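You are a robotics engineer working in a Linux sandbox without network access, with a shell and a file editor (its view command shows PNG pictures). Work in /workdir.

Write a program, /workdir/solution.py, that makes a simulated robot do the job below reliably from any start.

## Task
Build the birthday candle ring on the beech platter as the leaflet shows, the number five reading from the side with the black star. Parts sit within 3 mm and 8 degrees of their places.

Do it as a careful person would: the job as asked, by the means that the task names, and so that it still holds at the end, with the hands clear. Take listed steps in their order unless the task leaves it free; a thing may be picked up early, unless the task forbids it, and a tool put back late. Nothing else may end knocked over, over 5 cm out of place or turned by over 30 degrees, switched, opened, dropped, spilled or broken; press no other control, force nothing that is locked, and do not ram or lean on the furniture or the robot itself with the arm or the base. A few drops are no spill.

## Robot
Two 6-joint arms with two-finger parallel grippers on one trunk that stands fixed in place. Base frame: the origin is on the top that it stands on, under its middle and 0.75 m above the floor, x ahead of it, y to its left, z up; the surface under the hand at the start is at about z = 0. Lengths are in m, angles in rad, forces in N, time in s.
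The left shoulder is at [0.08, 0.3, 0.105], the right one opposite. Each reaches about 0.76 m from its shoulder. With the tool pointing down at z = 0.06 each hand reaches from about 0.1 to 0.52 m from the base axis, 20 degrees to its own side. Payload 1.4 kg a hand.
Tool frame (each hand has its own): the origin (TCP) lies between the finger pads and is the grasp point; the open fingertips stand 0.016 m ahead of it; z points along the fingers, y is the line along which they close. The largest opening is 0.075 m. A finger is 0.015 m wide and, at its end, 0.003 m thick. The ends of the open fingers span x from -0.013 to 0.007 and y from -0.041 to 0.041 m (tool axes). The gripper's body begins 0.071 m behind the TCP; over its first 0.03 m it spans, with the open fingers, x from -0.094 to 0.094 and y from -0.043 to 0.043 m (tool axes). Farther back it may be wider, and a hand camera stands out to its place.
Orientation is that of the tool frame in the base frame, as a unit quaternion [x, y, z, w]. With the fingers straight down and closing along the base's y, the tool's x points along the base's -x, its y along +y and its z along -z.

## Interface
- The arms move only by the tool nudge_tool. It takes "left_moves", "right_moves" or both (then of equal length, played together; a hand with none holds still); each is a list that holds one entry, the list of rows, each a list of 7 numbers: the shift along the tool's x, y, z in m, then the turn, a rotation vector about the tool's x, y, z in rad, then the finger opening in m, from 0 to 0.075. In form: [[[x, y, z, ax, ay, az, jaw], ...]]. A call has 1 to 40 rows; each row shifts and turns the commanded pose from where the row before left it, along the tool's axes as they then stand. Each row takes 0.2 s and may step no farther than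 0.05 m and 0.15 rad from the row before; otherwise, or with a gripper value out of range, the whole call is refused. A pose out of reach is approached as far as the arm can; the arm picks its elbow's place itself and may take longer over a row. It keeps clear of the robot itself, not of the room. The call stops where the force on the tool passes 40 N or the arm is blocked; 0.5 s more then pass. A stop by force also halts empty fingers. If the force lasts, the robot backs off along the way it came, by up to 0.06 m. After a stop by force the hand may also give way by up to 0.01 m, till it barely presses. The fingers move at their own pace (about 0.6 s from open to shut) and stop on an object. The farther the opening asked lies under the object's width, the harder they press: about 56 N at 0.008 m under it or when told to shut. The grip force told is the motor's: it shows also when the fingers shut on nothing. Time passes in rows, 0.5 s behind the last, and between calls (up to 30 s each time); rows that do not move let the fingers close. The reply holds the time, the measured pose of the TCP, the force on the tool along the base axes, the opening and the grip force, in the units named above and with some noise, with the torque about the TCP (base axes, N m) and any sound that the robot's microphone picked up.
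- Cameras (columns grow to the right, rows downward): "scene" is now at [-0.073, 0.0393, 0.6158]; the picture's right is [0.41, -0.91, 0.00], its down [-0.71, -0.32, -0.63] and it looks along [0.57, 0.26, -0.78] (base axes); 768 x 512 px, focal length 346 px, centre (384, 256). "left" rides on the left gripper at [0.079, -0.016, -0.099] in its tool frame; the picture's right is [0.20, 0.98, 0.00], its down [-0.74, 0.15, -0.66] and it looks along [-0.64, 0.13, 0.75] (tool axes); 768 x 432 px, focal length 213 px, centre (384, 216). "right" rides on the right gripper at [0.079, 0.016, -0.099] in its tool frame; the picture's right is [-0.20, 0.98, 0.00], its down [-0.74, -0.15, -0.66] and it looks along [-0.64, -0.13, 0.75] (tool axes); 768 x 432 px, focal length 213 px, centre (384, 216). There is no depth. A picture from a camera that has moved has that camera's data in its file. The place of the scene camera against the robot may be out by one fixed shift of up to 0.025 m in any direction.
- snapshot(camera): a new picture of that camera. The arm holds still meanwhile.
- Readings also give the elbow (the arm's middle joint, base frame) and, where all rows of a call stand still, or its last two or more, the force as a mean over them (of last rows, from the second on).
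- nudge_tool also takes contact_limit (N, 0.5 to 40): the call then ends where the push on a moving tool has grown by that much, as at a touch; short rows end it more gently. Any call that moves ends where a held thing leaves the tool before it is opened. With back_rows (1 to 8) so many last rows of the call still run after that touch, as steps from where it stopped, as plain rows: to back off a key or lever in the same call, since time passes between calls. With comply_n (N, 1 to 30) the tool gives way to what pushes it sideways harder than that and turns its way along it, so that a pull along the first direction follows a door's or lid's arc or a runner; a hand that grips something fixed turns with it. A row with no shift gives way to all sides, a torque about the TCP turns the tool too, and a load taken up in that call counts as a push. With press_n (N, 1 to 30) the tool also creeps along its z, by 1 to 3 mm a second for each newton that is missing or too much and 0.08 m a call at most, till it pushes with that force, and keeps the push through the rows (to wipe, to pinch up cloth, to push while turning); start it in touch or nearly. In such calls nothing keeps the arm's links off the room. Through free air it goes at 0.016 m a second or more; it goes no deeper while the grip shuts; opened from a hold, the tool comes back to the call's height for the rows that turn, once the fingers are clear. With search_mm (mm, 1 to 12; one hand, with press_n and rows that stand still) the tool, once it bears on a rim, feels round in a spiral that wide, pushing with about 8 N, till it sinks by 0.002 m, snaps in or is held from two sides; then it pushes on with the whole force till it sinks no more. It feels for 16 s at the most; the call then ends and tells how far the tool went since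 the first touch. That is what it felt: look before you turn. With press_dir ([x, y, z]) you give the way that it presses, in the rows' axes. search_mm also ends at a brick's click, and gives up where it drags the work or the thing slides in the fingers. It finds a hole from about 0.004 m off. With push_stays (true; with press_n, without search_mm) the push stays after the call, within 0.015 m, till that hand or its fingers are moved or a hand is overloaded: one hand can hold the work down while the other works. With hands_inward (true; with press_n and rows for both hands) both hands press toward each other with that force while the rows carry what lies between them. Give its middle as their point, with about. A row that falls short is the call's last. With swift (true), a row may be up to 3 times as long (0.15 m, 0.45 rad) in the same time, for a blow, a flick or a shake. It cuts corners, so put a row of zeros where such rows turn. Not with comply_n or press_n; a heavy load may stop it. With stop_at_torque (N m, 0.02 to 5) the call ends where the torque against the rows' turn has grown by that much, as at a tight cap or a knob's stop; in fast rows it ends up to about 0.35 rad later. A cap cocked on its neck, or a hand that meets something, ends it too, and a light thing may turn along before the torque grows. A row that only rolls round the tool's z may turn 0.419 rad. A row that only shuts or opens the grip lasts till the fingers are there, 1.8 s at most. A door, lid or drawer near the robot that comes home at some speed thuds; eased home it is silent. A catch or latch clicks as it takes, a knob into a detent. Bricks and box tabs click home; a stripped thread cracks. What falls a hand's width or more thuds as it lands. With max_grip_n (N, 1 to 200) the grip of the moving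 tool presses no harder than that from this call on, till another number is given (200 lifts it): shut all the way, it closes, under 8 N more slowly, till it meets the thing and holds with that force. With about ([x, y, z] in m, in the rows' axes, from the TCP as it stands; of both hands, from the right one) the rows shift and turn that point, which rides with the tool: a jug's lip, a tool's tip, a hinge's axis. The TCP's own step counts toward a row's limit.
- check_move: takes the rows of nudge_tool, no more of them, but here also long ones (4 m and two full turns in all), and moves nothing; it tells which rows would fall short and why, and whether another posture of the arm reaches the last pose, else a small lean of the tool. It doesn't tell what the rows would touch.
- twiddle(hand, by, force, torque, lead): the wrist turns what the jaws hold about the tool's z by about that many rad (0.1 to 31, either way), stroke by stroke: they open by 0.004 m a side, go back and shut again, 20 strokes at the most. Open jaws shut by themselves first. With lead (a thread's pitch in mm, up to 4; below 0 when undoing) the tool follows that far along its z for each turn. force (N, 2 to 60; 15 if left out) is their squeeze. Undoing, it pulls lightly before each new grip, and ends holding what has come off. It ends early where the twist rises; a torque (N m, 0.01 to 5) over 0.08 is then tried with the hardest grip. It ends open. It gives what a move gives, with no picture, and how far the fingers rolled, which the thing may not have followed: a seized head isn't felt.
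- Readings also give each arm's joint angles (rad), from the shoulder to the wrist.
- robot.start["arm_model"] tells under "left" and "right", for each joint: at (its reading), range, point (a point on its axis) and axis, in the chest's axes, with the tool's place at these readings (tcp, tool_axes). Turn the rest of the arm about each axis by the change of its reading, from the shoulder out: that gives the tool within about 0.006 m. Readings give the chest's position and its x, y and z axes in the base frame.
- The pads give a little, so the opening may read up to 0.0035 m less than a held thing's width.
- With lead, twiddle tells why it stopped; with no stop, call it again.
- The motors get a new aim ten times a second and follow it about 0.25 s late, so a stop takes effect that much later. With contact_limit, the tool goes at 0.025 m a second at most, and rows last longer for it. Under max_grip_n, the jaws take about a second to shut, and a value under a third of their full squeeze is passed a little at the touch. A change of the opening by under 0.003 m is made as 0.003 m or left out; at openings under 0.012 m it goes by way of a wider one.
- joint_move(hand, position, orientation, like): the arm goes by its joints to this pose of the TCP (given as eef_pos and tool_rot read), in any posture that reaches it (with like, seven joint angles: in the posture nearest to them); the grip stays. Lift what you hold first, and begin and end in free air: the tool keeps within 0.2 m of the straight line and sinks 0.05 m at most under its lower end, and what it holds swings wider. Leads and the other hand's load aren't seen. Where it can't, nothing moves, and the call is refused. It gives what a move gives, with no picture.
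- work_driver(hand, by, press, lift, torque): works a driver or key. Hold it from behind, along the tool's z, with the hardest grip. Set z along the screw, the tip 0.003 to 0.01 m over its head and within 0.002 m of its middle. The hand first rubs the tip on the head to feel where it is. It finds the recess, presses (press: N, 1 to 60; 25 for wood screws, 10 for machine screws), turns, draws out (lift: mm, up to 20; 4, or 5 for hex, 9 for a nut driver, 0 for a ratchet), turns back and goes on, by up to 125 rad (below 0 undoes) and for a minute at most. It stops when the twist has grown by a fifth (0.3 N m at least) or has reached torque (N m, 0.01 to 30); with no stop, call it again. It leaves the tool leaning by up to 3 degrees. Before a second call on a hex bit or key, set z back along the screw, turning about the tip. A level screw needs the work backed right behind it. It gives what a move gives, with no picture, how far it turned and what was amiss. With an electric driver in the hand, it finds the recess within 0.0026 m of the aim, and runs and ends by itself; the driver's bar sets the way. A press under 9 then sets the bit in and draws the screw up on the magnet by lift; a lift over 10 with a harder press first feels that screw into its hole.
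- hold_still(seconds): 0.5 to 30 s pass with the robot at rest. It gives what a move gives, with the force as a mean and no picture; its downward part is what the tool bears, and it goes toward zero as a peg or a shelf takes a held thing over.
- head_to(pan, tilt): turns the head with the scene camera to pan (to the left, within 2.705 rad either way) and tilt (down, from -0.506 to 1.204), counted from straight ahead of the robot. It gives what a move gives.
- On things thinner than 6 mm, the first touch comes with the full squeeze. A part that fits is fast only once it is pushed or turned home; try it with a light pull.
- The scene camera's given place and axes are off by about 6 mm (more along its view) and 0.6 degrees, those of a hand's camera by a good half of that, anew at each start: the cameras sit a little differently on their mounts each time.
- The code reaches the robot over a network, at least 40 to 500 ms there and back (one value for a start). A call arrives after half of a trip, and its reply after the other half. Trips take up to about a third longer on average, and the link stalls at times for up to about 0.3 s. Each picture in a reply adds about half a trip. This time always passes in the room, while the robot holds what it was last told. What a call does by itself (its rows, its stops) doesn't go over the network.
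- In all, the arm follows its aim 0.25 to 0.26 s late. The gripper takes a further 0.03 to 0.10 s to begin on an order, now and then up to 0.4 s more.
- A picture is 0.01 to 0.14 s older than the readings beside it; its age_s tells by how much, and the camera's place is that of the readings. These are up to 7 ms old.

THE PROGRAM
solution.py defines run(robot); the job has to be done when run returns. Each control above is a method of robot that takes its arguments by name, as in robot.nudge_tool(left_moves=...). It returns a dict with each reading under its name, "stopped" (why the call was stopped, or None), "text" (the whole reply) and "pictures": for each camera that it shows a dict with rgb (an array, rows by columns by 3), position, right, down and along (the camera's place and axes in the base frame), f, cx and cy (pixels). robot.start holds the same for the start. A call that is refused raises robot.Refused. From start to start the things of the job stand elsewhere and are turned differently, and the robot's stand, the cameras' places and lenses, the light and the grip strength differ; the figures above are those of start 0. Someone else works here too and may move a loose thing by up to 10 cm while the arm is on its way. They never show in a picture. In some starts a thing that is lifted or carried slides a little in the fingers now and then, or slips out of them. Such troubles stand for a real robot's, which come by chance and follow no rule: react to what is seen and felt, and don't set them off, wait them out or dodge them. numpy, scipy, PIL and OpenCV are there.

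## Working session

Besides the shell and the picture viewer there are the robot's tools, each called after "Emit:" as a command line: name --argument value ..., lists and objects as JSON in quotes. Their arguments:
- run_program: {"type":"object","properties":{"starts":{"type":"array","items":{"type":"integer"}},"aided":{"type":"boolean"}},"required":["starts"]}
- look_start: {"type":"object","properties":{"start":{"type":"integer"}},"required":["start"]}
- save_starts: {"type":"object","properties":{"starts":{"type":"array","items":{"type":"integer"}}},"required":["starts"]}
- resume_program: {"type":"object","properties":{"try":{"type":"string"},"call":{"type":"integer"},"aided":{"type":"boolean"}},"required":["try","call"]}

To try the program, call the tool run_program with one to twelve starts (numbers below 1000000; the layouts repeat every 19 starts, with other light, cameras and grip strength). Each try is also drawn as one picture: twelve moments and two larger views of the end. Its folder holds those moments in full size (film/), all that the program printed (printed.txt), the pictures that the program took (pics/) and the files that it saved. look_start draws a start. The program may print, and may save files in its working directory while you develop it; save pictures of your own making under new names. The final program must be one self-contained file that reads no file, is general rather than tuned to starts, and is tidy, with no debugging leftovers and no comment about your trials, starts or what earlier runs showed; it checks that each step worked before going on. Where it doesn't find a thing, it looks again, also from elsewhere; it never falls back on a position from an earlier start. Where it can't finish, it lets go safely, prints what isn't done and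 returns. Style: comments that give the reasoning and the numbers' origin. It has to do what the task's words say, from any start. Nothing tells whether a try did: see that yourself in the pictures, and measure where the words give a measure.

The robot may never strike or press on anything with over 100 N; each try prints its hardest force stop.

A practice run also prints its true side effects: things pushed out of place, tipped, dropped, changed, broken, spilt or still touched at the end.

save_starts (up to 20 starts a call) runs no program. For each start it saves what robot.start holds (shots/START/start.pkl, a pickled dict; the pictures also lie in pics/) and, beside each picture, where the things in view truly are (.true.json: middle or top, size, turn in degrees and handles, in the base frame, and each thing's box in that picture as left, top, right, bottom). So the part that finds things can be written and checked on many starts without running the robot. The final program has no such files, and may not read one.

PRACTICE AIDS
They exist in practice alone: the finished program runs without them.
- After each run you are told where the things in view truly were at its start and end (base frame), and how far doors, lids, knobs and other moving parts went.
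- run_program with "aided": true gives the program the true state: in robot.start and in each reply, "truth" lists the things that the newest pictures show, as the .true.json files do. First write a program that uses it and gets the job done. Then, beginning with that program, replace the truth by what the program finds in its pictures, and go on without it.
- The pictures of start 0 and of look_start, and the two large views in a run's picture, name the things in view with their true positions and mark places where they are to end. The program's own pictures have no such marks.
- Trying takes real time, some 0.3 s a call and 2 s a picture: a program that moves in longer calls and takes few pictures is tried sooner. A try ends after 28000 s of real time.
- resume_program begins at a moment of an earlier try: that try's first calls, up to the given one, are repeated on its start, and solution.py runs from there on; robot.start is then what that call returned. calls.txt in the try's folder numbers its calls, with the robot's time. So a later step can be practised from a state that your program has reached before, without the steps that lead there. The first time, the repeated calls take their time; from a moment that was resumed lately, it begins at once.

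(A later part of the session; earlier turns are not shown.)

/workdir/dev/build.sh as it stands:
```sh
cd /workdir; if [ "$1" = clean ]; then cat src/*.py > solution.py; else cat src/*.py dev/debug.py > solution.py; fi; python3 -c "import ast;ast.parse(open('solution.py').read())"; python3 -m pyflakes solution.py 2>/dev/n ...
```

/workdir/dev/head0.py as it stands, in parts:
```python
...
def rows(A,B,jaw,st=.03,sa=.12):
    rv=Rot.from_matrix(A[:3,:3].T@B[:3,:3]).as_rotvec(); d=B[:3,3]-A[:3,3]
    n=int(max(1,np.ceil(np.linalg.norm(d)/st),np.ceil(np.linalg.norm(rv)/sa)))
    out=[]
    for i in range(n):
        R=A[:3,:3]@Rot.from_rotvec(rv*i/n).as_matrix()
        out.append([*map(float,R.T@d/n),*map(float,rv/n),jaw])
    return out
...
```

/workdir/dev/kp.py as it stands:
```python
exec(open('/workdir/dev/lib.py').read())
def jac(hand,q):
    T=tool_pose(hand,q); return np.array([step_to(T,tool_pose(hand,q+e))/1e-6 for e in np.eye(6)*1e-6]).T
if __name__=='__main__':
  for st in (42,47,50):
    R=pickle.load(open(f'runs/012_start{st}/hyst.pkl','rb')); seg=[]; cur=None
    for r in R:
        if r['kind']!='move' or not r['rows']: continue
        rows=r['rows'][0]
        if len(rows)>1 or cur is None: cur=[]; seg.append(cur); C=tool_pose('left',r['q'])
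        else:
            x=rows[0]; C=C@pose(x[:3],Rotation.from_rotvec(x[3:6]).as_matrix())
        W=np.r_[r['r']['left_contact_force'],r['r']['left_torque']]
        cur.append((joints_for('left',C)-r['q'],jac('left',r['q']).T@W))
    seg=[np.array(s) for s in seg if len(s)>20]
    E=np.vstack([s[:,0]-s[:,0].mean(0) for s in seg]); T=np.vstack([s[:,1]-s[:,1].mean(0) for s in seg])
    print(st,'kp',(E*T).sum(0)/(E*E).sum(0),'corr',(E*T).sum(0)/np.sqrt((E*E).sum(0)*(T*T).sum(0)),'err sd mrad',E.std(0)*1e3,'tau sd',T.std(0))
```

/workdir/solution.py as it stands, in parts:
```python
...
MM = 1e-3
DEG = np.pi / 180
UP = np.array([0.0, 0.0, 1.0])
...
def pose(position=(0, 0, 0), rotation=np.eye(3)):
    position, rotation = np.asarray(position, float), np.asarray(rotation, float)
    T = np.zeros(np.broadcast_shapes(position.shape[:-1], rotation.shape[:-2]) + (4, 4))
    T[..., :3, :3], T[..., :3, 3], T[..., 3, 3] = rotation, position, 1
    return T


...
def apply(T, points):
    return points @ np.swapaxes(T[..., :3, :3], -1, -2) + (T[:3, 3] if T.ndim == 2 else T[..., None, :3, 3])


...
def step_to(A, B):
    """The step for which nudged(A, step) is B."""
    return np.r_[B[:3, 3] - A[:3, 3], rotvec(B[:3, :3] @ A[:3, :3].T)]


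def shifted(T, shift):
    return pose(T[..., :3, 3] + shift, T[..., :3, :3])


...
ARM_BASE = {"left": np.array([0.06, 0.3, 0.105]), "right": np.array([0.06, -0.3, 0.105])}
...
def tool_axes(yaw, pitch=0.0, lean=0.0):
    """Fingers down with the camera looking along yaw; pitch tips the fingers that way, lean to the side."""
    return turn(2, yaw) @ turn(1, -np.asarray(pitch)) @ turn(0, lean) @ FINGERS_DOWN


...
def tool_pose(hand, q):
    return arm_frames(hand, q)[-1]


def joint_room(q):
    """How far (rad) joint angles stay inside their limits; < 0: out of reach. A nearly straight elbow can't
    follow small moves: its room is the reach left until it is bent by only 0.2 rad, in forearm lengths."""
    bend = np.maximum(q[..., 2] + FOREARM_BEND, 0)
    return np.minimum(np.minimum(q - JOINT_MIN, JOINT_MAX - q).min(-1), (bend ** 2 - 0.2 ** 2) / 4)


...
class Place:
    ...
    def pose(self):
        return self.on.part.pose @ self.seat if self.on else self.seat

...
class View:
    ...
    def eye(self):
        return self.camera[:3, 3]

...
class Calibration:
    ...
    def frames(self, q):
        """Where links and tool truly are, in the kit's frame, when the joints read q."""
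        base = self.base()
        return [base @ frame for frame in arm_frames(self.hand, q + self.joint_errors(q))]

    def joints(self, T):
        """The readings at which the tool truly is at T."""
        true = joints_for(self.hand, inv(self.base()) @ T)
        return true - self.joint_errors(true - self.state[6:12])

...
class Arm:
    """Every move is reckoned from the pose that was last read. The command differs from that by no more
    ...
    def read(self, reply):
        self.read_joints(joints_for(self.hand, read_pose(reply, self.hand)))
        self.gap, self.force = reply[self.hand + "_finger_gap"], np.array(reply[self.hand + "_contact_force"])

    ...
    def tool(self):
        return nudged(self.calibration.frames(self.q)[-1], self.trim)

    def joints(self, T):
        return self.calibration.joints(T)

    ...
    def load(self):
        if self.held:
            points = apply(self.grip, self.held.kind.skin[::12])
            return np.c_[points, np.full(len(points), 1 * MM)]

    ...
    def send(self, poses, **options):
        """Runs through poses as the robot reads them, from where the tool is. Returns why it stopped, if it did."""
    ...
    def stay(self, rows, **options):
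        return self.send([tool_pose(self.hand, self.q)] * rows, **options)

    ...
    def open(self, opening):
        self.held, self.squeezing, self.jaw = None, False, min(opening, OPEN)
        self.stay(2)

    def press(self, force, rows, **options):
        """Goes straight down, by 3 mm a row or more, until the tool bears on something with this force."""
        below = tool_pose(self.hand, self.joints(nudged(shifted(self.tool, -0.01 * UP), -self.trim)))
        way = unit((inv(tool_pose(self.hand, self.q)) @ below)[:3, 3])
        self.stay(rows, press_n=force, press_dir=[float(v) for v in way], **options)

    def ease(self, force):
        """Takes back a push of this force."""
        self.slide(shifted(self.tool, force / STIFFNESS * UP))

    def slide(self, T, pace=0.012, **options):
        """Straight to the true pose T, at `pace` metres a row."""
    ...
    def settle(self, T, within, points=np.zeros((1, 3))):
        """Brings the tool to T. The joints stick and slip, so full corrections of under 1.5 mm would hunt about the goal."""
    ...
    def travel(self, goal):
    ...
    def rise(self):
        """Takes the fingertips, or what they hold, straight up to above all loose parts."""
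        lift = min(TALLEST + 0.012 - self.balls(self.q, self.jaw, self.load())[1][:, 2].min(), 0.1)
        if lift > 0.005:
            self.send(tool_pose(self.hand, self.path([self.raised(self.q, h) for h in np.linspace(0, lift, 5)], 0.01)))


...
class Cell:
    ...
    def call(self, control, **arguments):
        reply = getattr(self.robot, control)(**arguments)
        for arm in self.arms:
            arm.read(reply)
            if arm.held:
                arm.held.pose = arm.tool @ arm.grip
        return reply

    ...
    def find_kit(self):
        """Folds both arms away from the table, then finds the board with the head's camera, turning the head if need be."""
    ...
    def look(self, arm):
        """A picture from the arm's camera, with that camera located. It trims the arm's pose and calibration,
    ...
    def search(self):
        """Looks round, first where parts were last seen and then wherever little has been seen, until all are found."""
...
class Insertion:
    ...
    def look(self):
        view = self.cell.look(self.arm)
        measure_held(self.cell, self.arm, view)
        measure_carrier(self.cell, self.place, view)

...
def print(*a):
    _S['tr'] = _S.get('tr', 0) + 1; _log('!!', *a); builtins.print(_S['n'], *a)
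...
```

```bash
cd /workdir; sh dev/build.sh; cat > dev/kp2.py <<'E'
__name__='x'; exec(open('/workdir/dev/kp.py').read())
R=pickle.load(open('runs/016_start78/stiff.pkl','rb')); last=None
for r in R:
    if not r['tag']: last=None; continue
    W=np.r_[r['r']['left_contact_force'],r['r']['left_torque']]; T=tool_pose('left',r['q']); rows=r['k']['left_moves'][0]
    if last!=r['tag']: T0=T; q0=r['q']; last=r['tag']; print(r['tag'],'q',r['q'])
    o={k:v for k,v in r['k'].items() if k in('press_n','comply_n')}
    if not o or r['tag'][1]=='x': s=step_to(T0,T); print('  row',np.round(T[:3,:3]@rows[0][:3]*1e3,1),'d',np.round(s[:3]*1e3,1),np.round(s[3:]/DEG,1),'F',W[:3],'M',W[3:],'tau',jac('left',r['q']).T@W,(r['r']['stopped'] or '')[:40])
E
python3 dev/kp2.py | cut -c1-190
```

```text
2174 solution.py
(0, 'free') q [-1.28  0.25  1.97  0.95  0.01 -0.09]
  row [0. 0. 0.] d [0. 0. 0.] [0. 0. 0.] F [ 0.8  0.3 -0.7] M [ 0.    0.06 -0.01] tau [ 0.22  0.2   0.17 -0.    0.08 -0.05] 
(0, 'touch') q [-1.28  0.26  1.98  0.93  0.01 -0.09]
  row [0. 0. 0.] d [0. 0. 0.] [0. 0. 0.] F [ 0.3 -2.4  6. ] M [0.02 0.11 0.  ] tau [-0.12 -1.65 -1.86 -0.23 -0.13  0.  ] 
(0, 'steps') q [-1.28  0.26  1.98  0.93  0.01 -0.09]
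  row [ 0.  0. -2.] d [0. 0. 0.] [0. 0. 0.] F [ 0.8 -4.3 12.1] M [-0.01  0.14  0.03] tau [-0.12 -3.35 -3.66 -0.43 -0.15  0.03] 
  row [ 0. -0. -2.] d [-0.1 -0.  -0.3] [-0.1  0.1 -0.1] F [ 0.4 -3.9 17.8] M [-0.01  0.23  0.06] tau [-0.16 -4.7  -4.5  -0.01 -0.26  0.07] 
  row [ 3.  0. -0.] d [ 1.   0.3 -0.4] [-0.1  0.2  0.2] F [-0.5 -0.5 16.6] M [-0.1   0.11 -0.03] tau [-0.2  -4.21 -3.19  0.66 -0.16 -0.01] 
  row [-6.   0.  -0.1] d [-1.2 -0.  -0.4] [-0.2 -0.3 -0.1] F [ 3.  -3.2 19.1] M [-0.01  0.31  0.03] tau [ 0.54 -5.   -4.75  0.04  0.14 -0.08] 
  row [ 3.  0. -0.] d [ 0.3  0.1 -0.4] [ 0.  -0.2  0.2] F [ 1.   0.6 16.9] M [-0.13  0.17  0.02] tau [ 0.32 -4.25 -3.04  0.81  0.08 -0.04] 
  row [ 0.  3. -0.] d [ 0.6  0.6 -0.5] [-0.5 -0.2  0.2] F [ 0.4 -3.5 19.6] M [-0.06  0.24  0.02] tau [-0.17 -5.15 -4.78  0.09 -0.25  0.02] 
  row [-0.  -6.  -0.1] d [-0.5 -0.3 -0.5] [0.3 0.  0. ] F [ 0.2  1.7 17. ] M [-0.23  0.14  0.02] tau [ 0.21 -4.26 -2.7   1.04  0.   -0.01] 
  row [ 0.  3. -0.] d [-0.4  0.1 -0.5] [ 0.  -0.2 -0. ] F [ 0.6 -3.9 18.2] M [-0.04  0.2   0.02] tau [-0.15 -4.84 -4.63 -0.04 -0.19  0.02] 
  row [-0. -0.  2.] d [-0.4 -0.1 -0.2] [ 0.  -0.2 -0. ] F [ 1.3 -3.6 13.2] M [-0.03  0.19 -0.02] tau [ 0.02 -3.59 -3.68 -0.25 -0.08 -0.05] 
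  row [-0.  0.  2.] d [ 0.  -0.2  0.1] [-0.1 -0.1 -0. ] F [-1.   1.6  6.2] M [-0.07  0.05  0.02] tau [-0.1  -1.43 -0.56  0.68 -0.12  0.05] 
(0, 'press') q [-1.28  0.25  1.96  0.95  0.   -0.09]
  row [0. 0. 0.] d [0. 0. 0.] [0. 0. 0.] F [-0.8  1.7  1.1] M [ 0.   -0.04 -0.03] tau [-0.1  -0.13  0.42  0.49 -0.   -0.01] 
  row [0. 0. 0.] d [-0.2 -0.1 -4.6] [0.1 0.1 0. ] F [0.2 2.1 5.3] M [-0.12  0.04 -0.01] tau [ 0.21 -1.25 -0.39  0.63  0.08 -0.04] 
  row [0. 0. 0.] d [-0.2 -0.1 -4.9] [-0.   0.2  0. ] F [0.1 1.3 8.3] M [-0.13  0.08  0.04] tau [ 0.17 -2.06 -1.18  0.6  -0.    0.02] 
  row [0. 0. 0.] d [-0.3  0.  -5.1] [0.1 0.1 0. ] F [ 0.7 -0.4 14. ] M [-0.15  0.16  0.06] tau [ 0.21 -3.63 -2.82  0.46 -0.04  0.03] 
(0, 'comply') q [-1.27  0.25  1.96  0.95  0.   -0.09]
  row [0. 0. 0.] d [0. 0. 0.] [0. 0. 0.] F [-0.4  3.3 -0.5] M [ 0.    0.03 -0.04] tau [ 0.13  0.4   1.21  0.77  0.07 -0.05] 
  row [0. 0. 0.] d [-0.3 -0.6 -5.2] [-0.   0.  -0.1] F [ 0.6 -3.3  7. ] M [ 0.    0.07 -0.02] tau [-0.14 -2.02 -2.39 -0.44 -0.1  -0.02] 
  row [0. 0. 0.] d [-0.4 -0.6 -5.4] [-0.2 -0.  -0.1] F [ 1.6 -3.2  9.9] M [ 0.01  0.14 -0.03] tau [ 0.12 -2.73 -2.96 -0.32  0.01 -0.07] 
  row [0. 0. 0.] d [-0.4 -0.3 -5.7] [-0.2 -0.   0.1] F [ 1.6 -5.5 15.9] M [ 0.    0.17 -0.01] tau [-0.05 -4.41 -4.81 -0.56 -0.11 -0.03] 
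(1, 'free') q [-1.28  0.01  2.22  0.67 -0.   -0.09]
  row [0. 0. 0.] d [0. 0. 0.] [0. 0. 0.] F [ 1.2 -2.   0.9] M [ 0.03  0.05 -0.01] tau [ 0.14 -0.37 -0.96 -0.52  0.06 -0.04] 
(1, 'touch') q [-1.29  0.02  2.24  0.64 -0.   -0.09]
  row [0. 0. 0.] d [ 0. -0.  0.] [-0.   0.   0.2] F [-0.2 -1.4  4.6] M [ 0.05  0.1  -0.01] tau [-0.17 -1.18 -1.5  -0.32 -0.16  0.03] 
(1, 'steps') q [-1.29  0.02  2.24  0.64  0.   -0.09]
  row [ 0.1 -0.5 -1.9] d [0. 0. 0.] [0. 0. 0.] F [-1.4 -1.2 11.9] M [ 0.03  0.17 -0.01] tau [-0.47 -2.96 -3.09 -0.3  -0.38  0.09] 
  row [ 0.1 -0.5 -1.9] d [ 0.   0.4 -0.4] [-0. -0. -0.] F [-0.9  3.2 18.7] M [-0.05  0.12  0.01] tau [ 0.03 -4.37 -3.4   0.49 -0.04  0.03] 
  row [ 3.  0. -0.] d [ 1.6  0.5 -0.3] [0.  0.3 0.3] F [-3.2  3.4 16. ] M [ 0.01 -0.16  0.06] tau [-0.49 -3.65 -2.46  0.73 -0.12  0.12] 
  row [-6.   0.  -0.1] d [-1.  -0.  -0.3] [-0.  -0.4 -0.1] F [ 1.1  2.1 16.5] M [-0.01  0.24 -0.01] tau [ 0.44 -3.9  -3.37  0.2   0.13 -0.04] 
  row [ 3.  0. -0.] d [-0.   0.1 -0.3] [ 0.  -0.2  0. ] F [-1.2  4.1 15.5] M [-0.1   0.16 -0.02] tau [-0.   -3.53 -2.33  0.74 -0.11  0.02] 
  row [-0.  3. -0.] d [ 0.5  0.5 -0.4] [-0.4 -0.3  0.1] F [-0.6  0.6 17.4] M [0.05 0.27 0.  ] tau [-0.11 -4.14 -3.89 -0.01 -0.23  0.06] 
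  row [-0.  -6.  -0.1] d [-0.4 -0.2 -0.5] [0.6 0.1 0.1] F [-0.3  5.8 20.7] M [-0.09  0.22 -0.05] tau [ 0.33 -4.68 -3.02  1.07  0.07 -0.05] 
  row [-0.  3. -0.] d [ 0.1  0.2 -0.5] [ 0.1 -0.1  0.2] F [ 0.3  0.5 20.6] M [0.03 0.25 0.01] tau [ 0.13 -5.   -4.78 -0.13 -0.06  0.03] 
  row [-0.1  0.5  1.9] d [ 0.1  0.1 -0.1] [-0.1 -0.1  0.2] F [ 0.8 -0.3 13.8] M [0.04 0.18 0.01] tau [ 0.19 -3.39 -3.46 -0.27  0.02  0.  ] 
  row [-0.1  0.5  1.9] d [0.5 0.1 0.3] [-0.1 -0.1  0.2] F [-1.2  0.6  6. ] M [-0.06  0.02 -0.04] tau [-0.3  -1.47 -1.2   0.07 -0.18  0.01] 
(1, 'press') q [-1.29  0.02  2.22  0.67  0.   -0.09]
  row [0. 0. 0.] d [0. 0. 0.] [0. 0. 0.] F [0.6 1.2 0.8] M [ 0.03 -0.01  0.  ] tau [ 0.25 -0.09  0.17  0.25  0.17 -0.04] 
  row [0. 0. 0.] d [ 0.2 -0.1 -5. ] [ 0.  -0.  -0.2] F [ 1.2 -2.8  8.8] M [0.03 0.13 0.02] tau [ 0.11 -2.39 -3.13 -0.8  -0.01  0.01] 
  row [0. 0. 0.] d [-0.2 -0.1 -5.2] [ 0.1  0.1 -0.3] F [ 1.6 -0.6 11. ] M [0.02 0.15 0.02] tau [ 0.38 -2.77 -2.96 -0.34  0.14 -0.02] 
  row [0. 0. 0.] d [ 0.3  0.1 -5.5] [ 0.1  0.1 -0.3] F [ 0.9  0.8 14.5] M [0.03 0.18 0.03] tau [ 0.32 -3.48 -3.25  0.    0.09  0.01] 
(1, 'comply') q [-1.28  0.01  2.21  0.67 -0.   -0.1 ]
  row [0. 0. 0.] d [0. 0. 0.] [0. 0. 0.] F [ 0.  -0.4  1.8] M [ 0.03 -0.02 -0.01] tau [-0.04 -0.46 -0.55 -0.1   0.01 -0.01] 
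  row [0. 0. 0.] d [-0.6  0.4 -6.9] [ 0.1  0.1 -0. ] F [0.2 0.  8.2] M [ 0.07  0.05 -0.03] tau [ 0.02 -1.96 -1.93 -0.06  0.03 -0.04] 
  row [0. 0. 0.] d [-0.6  0.6 -7.1] [ 0.1  0.1 -0. ] F [-0.5 -1.  12.5] M [ 0.04  0.05 -0.04] tau [-0.25 -3.12 -3.27 -0.33 -0.13 -0.01] 
  row [0. 0. 0.] d [-0.6  0.6 -7.2] [ 0.1  0.1 -0. ] F [-0.8  3.  12.4] M [-0.03  0.07 -0.02] tau [ 0.02 -2.81 -1.93  0.56 -0.02 -0.  ] 
(2, 'free') q [-1.28 -0.32  2.62  0.19 -0.   -0.09]
  row [0. 0. 0.] d [0. 0. 0.] [0. 0. 0.] F [ 2.4 -1.9  1. ] M [ 0.04  0.06 -0.04] tau [ 0.43 -0.41 -1.12 -0.6   0.23 -0.09] 
(2, 'touch') q [-1.28 -0.32  2.63  0.18 -0.   -0.08]
  row [0. 0. 0.] d [-0.   0.  -0.1] [0. 0. 0.] F [ 0.3  0.2 -0.4] M [-0.02  0.03  0.  ] tau [0.09 0.1  0.16 0.06 0.03 0.01] 
(2, 'steps') q [-1.28 -0.31  2.63  0.17 -0.   -0.08]
  row [ 0.3 -1.2 -1.6] d [0. 0. 0.] [0. 0. 0.] F [-1.   0.7  1.2] M [0.05 0.05 0.04] tau [-0.16 -0.15 -0.01  0.14 -0.12  0.09] 
  row [ 0.3 -1.2 -1.6] d [ 0.2 -0.6 -1. ] [-0. -0.  0.] F [-1.6  4.3  7.2] M [ 0.01  0.05 -0.03] tau [-0.1  -1.38 -0.79  0.22 -0.08  0.02] 
  row [ 3.  0. -0.] d [ 1.4 -0.3 -1.4] [-0.   0.4  0.2] F [-4.5  7.3  9.7] M [-0.02 -0.12  0.09] tau [-0.48 -1.75 -0.41  0.68 -0.2   0.11] 
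  row [-6.   0.  -0.1] d [-1.2 -0.9 -0.8] [-0.  -0.4 -0. ] F [ 2.7 -1.7  1.8] M [ 0.07  0.04 -0.07] tau [ 0.5  -0.59 -1.33 -0.64  0.3  -0.15] 
  row [ 3.  0. -0.] d [ 0.4 -0.4 -1.1] [-0.1 -0.2  0.2] F [-2.6  2.5  5.1] M [0.06 0.05 0.03] tau [-0.44 -0.93 -0.54  0.19 -0.28  0.12] 
  row [-0.  3. -0.] d [ 0.6 -0.3 -1. ] [-0.4 -0.   0.2] F [ 0.  -2.6  2.9] M [ 0.06 -0.03  0.07] tau [-0.14 -0.91 -1.76 -0.82 -0.04  0.05] 
  row [-0.  -6.  -0.1] d [-0.8 -0.8 -1.6] [ 0.7  0.2 -0. ] F [-0.9 12.2 14.9] M [-0.12  0.17 -0.09] tau [ 0.64 -2.74 -0.83  0.95  0.28 -0.06] 
  row [-0.  3. -0.] d [ 0.3 -0.4 -1.2] [-0.   0.1  0.2] F [-1.3  3.3  8.7] M [0.07 0.09 0.  ] tau [-0.07 -1.78 -1.57 -0.1  -0.07  0.05] 
  row [-0.3  1.2  1.6] d [ 0.4 -0.7 -0.2] [-0.2  0.   0.1] F [ 0.5 -2.   0.9] M [-0.03 -0.01  0.02] tau [-0.01 -0.44 -1.03 -0.58 -0.    0.01] 
  row [-0.3  1.2  1.6] d [ 0.6 -0.6  1.6] [-0.5 -0.2  0.2] F [ 0.4 -1.6 -1.1] M [-0.05 -0.03  0.  ] tau [-0.03  0.08 -0.25 -0.29 -0.01 -0.01] 
(2, 'press') q [-1.27 -0.32  2.62  0.19 -0.01 -0.1 ]
  row [0. 0. 0.] d [0. 0. 0.] [0. 0. 0.] F [-1.9  0.3  2.4] M [0.04 0.01 0.05] tau [-0.41 -0.49 -0.47 -0.04 -0.25  0.11] 
  row [0. 0. 0.] d [-0.4 -0.7 -3. ] [-0.1  0.  -0.2] F [0.  0.7 2. ] M [ 0.04 -0.02 -0.03] tau [ 0.03 -0.41 -0.4  -0.04  0.04 -0.05] 
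  row [0. 0. 0.] d [ 0.2 -0.6 -4.6] [-0.1  0.  -0.1] F [-2.9  7.1 15.2] M [0.07 0.04 0.  ] tau [-0.16 -3.05 -2.31  0.06 -0.09  0.04] 
  row [0. 0. 0.] d [-0.1 -0.6 -4.9] [-0.3  0.  -0.1] F [-2.6  9.4 13.6] M [-0.08  0.03 -0.01] tau [ 0.09 -2.6  -1.21  0.54  0.04  0.02] 
(2, 'comply') q [-1.27 -0.31  2.62  0.2  -0.   -0.09]
  row [0. 0. 0.] d [0. 0. 0.] [0. 0. 0.] F [ 0.  -3.5  1. ] M [ 0.05  0.02 -0.01] tau [-0.3  -0.48 -1.41 -0.79 -0.18  0.03] 
  row [0. 0. 0.] d [-0.2  2.4 -3.8] [ 0.1 -0.   0.2] F [-1.2  0.9  4.7] M [0.06 0.05 0.01] tau [-0.22 -0.98 -1.06 -0.18 -0.15  0.06] 
  row [0. 0. 0.] d [-1.2  4.5 -5.9] [-0.2 -0.  -0. ] F [-2.6  6.9 18.4] M [ 0.02  0.21 -0.11] tau [-0.21 -3.76 -3.46 -0.34 -0.24  0.03] 
  row [0. 0. 0.] d [-0.2  4.5 -4.5] [-1.2 -0.3  0.1] F [-2.8  4.  11.3] M [0.03 0.01 0.05] tau [-0.33 -2.32 -2.16 -0.25 -0.18  0.09] 
(4, 'free') q [-1.27  0.65  1.54  1.42 -0.   -0.1 ]
  row [0. 0. 0.] d [0. 0. 0.] [0. 0. 0.] F [-1.8  4.   0.1] M [ 0.04 -0.01  0.01] tau [-0.12  0.35  1.28  0.9  -0.09  0.06] 
(4, 'touch') q [-1.28  0.66  1.54  1.41 -0.   -0.1 ]
  row [0. 0. 0.] d [0. 0. 0.] [0. 0. 0.] F [ 0.9 -4.2  7.3] M [-0.06 -0.04 -0.05] tau [-0.17 -2.24 -1.95  0.17  0.02 -0.02] 
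(4, 'steps') q [-1.27  0.66  1.54  1.4  -0.   -0.1 ]
  row [-0.2  0.8 -1.8] d [0. 0. 0.] [0. 0. 0.] F [ 2.2 -8.2  9.5] M [-0.08 -0.07 -0.06] tau [-0.17 -3.16 -3.39 -0.36  0.07 -0.04] 
  row [-0.2  0.8 -1.8] d [-0.2  0.7 -0.2] [-0.1 -0.1 -0. ] F [  2.7 -11.2  12.8] M [-0.13 -0.14 -0.09] tau [-0.32 -4.29 -4.63 -0.54  0.09 -0.03] 
  row [ 3.  0. -0.] d [ 0.9  0.7 -0.2] [-0.2  0.1  0.5] F [ 0.4 -8.6 12.3] M [-0.1  -0.19 -0.13] tau [-0.75 -3.89 -3.65  0.02 -0.11  0.04] 
  row [-6.   0.1 -0. ] d [-1.8  1.3 -0.6] [-0.1 -0.3 -0.2] F [  2.9 -10.   14.3] M [-0.15 -0.11 -0.06] tau [-0.13 -4.57 -4.47 -0.13  0.15 -0.04] 
  row [3. 0. 0.] d [-0.1  1.2 -0.4] [-0.4 -0.5  0.2] F [ 2.2 -9.  14. ] M [-0.17 -0.17 -0.09] tau [-0.27 -4.44 -4.15  0.    0.14 -0.02] 
  row [-0.  3. -0.] d [-0.4  2.7 -0.9] [-0.5 -0.5  0.2] F [  1.2 -11.1  14.8] M [-0.15 -0.22 -0.16] tau [-0.77 -4.76 -4.74 -0.23 -0.04  0.  ] 
  row [-0.  -6.  -0.1] d [-0.5  0.  -0.2] [ 0.3 -0.1  0.1] F [-0.4 -2.4 11.5] M [-0.18 -0.12 -0.07] tau [-0.37 -3.24 -1.83  1.07 -0.04  0.03] 
  row [-0.  3. -0.] d [-0.5  0.9 -0.5] [-0.  -0.3  0.1] F [  2.5 -10.   14.8] M [-0.16 -0.11 -0.05] tau [-0.23 -4.7  -4.48 -0.03  0.07 -0.01] 
  row [ 0.2 -0.8  1.8] d [-0.1  0.5 -0.3] [-0.  -0.3  0.1] F [ 0.8 -3.  10.3] M [-0.18 -0.13 -0.04] tau [-0.08 -3.02 -2.01  0.69  0.11  0.01] 
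  row [ 0.2 -0.8  1.8] d [-0.2  0.3  0. ] [-0.  -0.3  0.1] F [-0.7  3.1  5.2] M [-0.15 -0.07 -0.03] tau [ 0.05 -1.19  0.31  1.22  0.09 -0.  ] 
(4, 'press') q [-1.27  0.65  1.54  1.42  0.   -0.1 ]
  row [0. 0. 0.] d [0. 0. 0.] [0. 0. 0.] F [ 0.6 -3.3 -1.2] M [ 0.04 -0.03 -0.01] tau [-0.13  0.07 -0.82 -0.8  -0.02  0.01] 
  row [0. 0. 0.] d [-0.2 -0.3 -5. ] [-0.2 -0.1 -0. ] F [-0.1 -1.8  4.4] M [-0.01 -0.06  0.  ] tau [-0.17 -1.25 -0.91  0.28 -0.03  0.05] 
  row [0. 0. 0.] d [-0.2 -0.1 -5.2] [-0.2 -0.1 -0. ] F [ 2.2 -5.3  8.5] M [-0.07 -0.08 -0.06] tau [ 0.06 -2.66 -2.51  0.03  0.21 -0.06] 
  row [0. 0. 0.] d [-0.2  0.1 -5.5] [-0.2 -0.1 -0. ] F [ 1.8 -9.5 14.1] M [-0.13 -0.15 -0.06] tau [-0.39 -4.45 -4.21  0.    0.02  0.03] 
(4, 'comply') q [-1.28  0.65  1.54  1.42  0.   -0.09]
  row [0. 0. 0.] d [0. 0. 0.] [0. 0. 0.] F [ 0.3 -1.4  0.1] M [0.01 0.   0.01] tau [-0.03 -0.13 -0.41 -0.25 -0.02  0.01] 
  row [0. 0. 0.] d [-0.5 -0.2 -4.8] [-0.   0.  -0.1] F [1.5 0.2 5.8] M [-0.17 -0.01  0.04] tau [ 0.44 -1.62 -0.73  0.64  0.22 -0.04] 
  row [0. 0. 0.] d [-0.5 -0.1 -5. ] [ 0.  0. -0.] F [ 1.9 -3.7  9.3] M [-0.19  0.    0.05] tau [ 0.24 -2.82 -2.18  0.39  0.1  -0.01] 
  row [0. 0. 0.] d [-0.6 -0.3 -5.2] [ 0.5  0.1 -0.1] F [ 1.3 -2.7 10.2] M [-0.2   0.    0.08] tau [ 0.2  -2.96 -1.91  0.75  0.04  0.03] 
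```

```bash
cd /workdir; cp -r src cache/src_ctx6
cat > dev/stiff_run.py <<'E'

import pickle
def run(robot):
    cell=Cell(robot); R=[]; tag=[None]; call=cell.call
    def c(control,**k):
        r=call(control,**k); R.append(dict(tag=tag[0],k=k,r={x:v for x,v in r.items() if x.startswith('left') or x in('time_s','stopped','text')},q=cell.arms[0].q.copy())); return r
    cell.call=c
    try:
        cell.find_kit(); cell.search(); arm=cell.arms[0]
        spot=np.array([-.19,-.32,0]); b=apply(cell.base,ARM_BASE['left']); az=np.arctan2(*(spot-b)[1::-1]); arm.jaw=.02
        for n,(yaw,pitch,j) in enumerate([(0,15,3),(0,38,3),(-80,15,4),(0,-25,3)]):
            tag[0]=None
            T=pose(spot+.022*UP,tool_axes(az+yaw*DEG,pitch*DEG))
            try: arm.travel(arm.joints(shifted(T,.02*UP))); cell.look(arm); arm.settle(T,1*MM)
            except Trouble as t: print(n,t); continue
            tag[0]=(n,'brace'); arm.stay(3); arm.press(6,8); arm.stay(3); v=cell.look(arm); print(n,'trim',arm.trim[:3]*1e3); arm.press(14,6); arm.stay(3); cell.look(arm); print(n,'trim',arm.trim[:3]*1e3)
            fr=arm.calibration.frames(arm.q); ax=fr[3][:3,1] if j==3 else fr[4][:3,0]
            tau=ax@np.cross(apply(arm.tool,np.array([0,0,.015]))-fr[j][:3,3],-14*UP); print(n,'tau',tau)
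            for k in range(5):
                d=np.eye(6)[j]*tau/13/4
                if joint_room(arm.q+d*(k+1))<0: break
                arm.send(tool_pose('left',arm.q+d*np.array([.5,1,1,1,1])[:,None]),press_n=14,press_dir=[float(x) for x in arm.tool[:3,:3].T@-UP]); arm.stay(3); done=k+1
            cell.look(arm); print(n,'trim',arm.trim[:3]*1e3)
            tag[0]=(n,'ease'); arm.stay(2); arm.send(tool_pose('left',arm.q-d*done*np.linspace(0,1,5)[1:,None])); arm.ease(14); arm.stay(2); arm.slide(shifted(arm.tool,.02*UP))
            tag[0]=None; arm.rise()
    finally:
        pickle.dump(R,open('stiff.pkl','wb'))
E
cat src/[1-7]*.py dev/stiff_run.py > solution.py
```

```text
(no output)
```

Emit:
run_program --starts '[78]'

```text
start 78: the program ran to its end; ended at 227 s after 133 calls; force stops 0; side effects: none; picture: runs/017_start78/film.png
truly, at the start (base frame, m): beech platter middle [0.315, 0.366, 0.026], turned -89.0 degrees; red ring quarter middle [0.334, 0.131, 0.02], turned -89.0 degrees; yellow ring quarter middle [0.402, 0.603, 0.02], turned -89.0 degrees; green ring quarter middle [0.322, 0.601, 0.02], turned -89.0 degrees; blue ring quarter middle [0.414, 0.133, 0.02], turned -89.0 degrees; candle cup middle [0.16, 0.495, 0.024], turned 175.0 degrees; birthday candle middle [0.253, 0.224, 0.047], turned -89.0 degrees; candle cup middle [0.132, 0.606, 0.013], turned 126.0 degrees; birthday candle middle [0.254, 0.18, 0.047], turned -89.0 degrees; candle cup middle [0.2, 0.573, 0.024], turned -89.0 degrees; birthday candle middle [0.255, 0.136, 0.047], turned -89.0 degrees; candle cup middle [0.094, 0.667, 0.013], turned -98.0 degrees; birthday candle middle [0.256, 0.092, 0.047], turned -89.0 degrees; candle cup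 middle [0.087, 0.463, 0.013], turned -150.0 degrees; birthday candle middle [0.257, 0.048, 0.047], turned -89.0 degrees; heart figure middle [0.188, 0.193, 0.034], turned -89.0 degrees
truly, at the end (base frame, m): beech platter middle [0.315, 0.366, 0.026], turned -89.0 degrees; red ring quarter middle [0.334, 0.131, 0.02], turned -89.0 degrees; yellow ring quarter middle [0.402, 0.603, 0.02], turned -89.0 degrees; green ring quarter middle [0.322, 0.601, 0.02], turned -89.0 degrees; blue ring quarter middle [0.414, 0.133, 0.02], turned -89.0 degrees; candle cup middle [0.16, 0.495, 0.024], turned 175.0 degrees; birthday candle middle [0.253, 0.224, 0.047], turned -89.0 degrees; candle cup middle [0.132, 0.606, 0.013], turned 126.0 degrees; birthday candle middle [0.254, 0.18, 0.047], turned -89.0 degrees; candle cup middle [0.2, 0.573, 0.024], turned -89.0 degrees; birthday candle middle [0.255, 0.136, 0.047], turned -89.0 degrees; candle cup middle [0.094, 0.667, 0.013], turned -98.0 degrees; birthday candle middle [0.256, 0.092, 0.047], turned -89.0 degrees; candle cup middle [0.087, 0.463, 0.013], turned -150.0 degrees; birthday candle middle [0.257, 0.048, 0.047], turned -89.0 degrees; heart figure middle [0.188, 0.193, 0.034], turned -89.0 degrees
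0 trim [ 0.67444782 -0.02471331  0.14181684]
0 trim [ 0.46145024 -0.04624898  0.5218846 ]
0 tau 0.3447929527749408
0 trim [ 0.38427068 -0.35349577  0.40903415]
1 trim [ 0.64984658 -0.50524428  0.26261663]
1 trim [ 0.49690318 -0.19815674  0.1232814 ]
1 tau 1.7410814940822235
1 trim [ 0.33217878 -1.08567276  1.20371772]
2 trim [-0.37077288  0.43022249  0.51025938]
2 trim [-0.3027226   0.11783005  0.91046911]
2 tau 0.06016710902474006
2 trim [-0.24872661  0.22060798  0.77533365]
3 trim [-0.06498136 -0.60406157 -0.4143399 ]
3 trim [ 0.14956515 -1.06472848  0.39318245]
3 tau -2.069601421565605
3 trim [-0.42799347  1.79597911  1.84267347]
```

```bash
cd /workdir && wc -l src/* dev/* && ls runs
```

```text
   164 src/10_kin.py
   195 src/20_shapes.py
   244 src/30_models.py
   209 src/40_vision.py
   230 src/45_finding.py
    77 src/50_calibration.py
   205 src/60_arm.py
   277 src/65_cell.py
   140 src/70_planning.py
   321 src/80_handling.py
    11 src/90_run.py
     0 dev/G.json
     2 dev/all8.sh
    48 dev/ba.py
    51 dev/ba2.py
    73 dev/ba3.py
    49 dev/ba4.py
     1 dev/build.sh
    33 dev/cal1.py
     7 dev/chk.py
    28 dev/chk2.py
    12 dev/chk3.py
    34 dev/chk_run.py
   101 dev/debug.py
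     6 dev/ed.py
    25 dev/err.py
    38 dev/fing.py
     7 dev/fric.py
   103 dev/geo.py
    10 dev/grip.py
    28 dev/head0.py
    24 dev/head1.py
    17 dev/hy1.py
    15 dev/hy2.py
    26 dev/hy3.py
    18 dev/hyst_run.py
    17 dev/kp.py
     8 dev/kp2.py
    16 dev/lay.py
     9 dev/leaf.py
    88 dev/lib.py
     9 dev/mont.py
    27 dev/stiff_run.py
    12 dev/summ.py
    28 dev/survey_run.py
    23 dev/t1.py
    22 dev/t10.py
     9 dev/t11.py
    18 dev/t2.py
    14 dev/t3.py
     8 dev/t4.py
    13 dev/t5.py
    21 dev/t6.py
    32 dev/t7.py
    13 dev/t8.py
     4 dev/t9.py
     6 dev/z1.py
  3226 total
002_start1
003_start7
004_start7
005_start2
005_start9
006_start7
007_start12
007_start2
008_start19
008_start20
009_start21
009_start22
009_start23
009_start24
009_start25
009_start26
009_start27
009_start28
009_start29
010_start30
010_start31
010_start32
010_start33
010_start34
010_start35
010_start36
010_start37
011_start40
012_start42
012_start47
012_start50
013_start57
013_start58
013_start59
013_start60
013_start64
013_start68
014_start76
014_start78
014_start79
014_start82
014_start83
014_start87
015_start76
016_start78
017_start78
```

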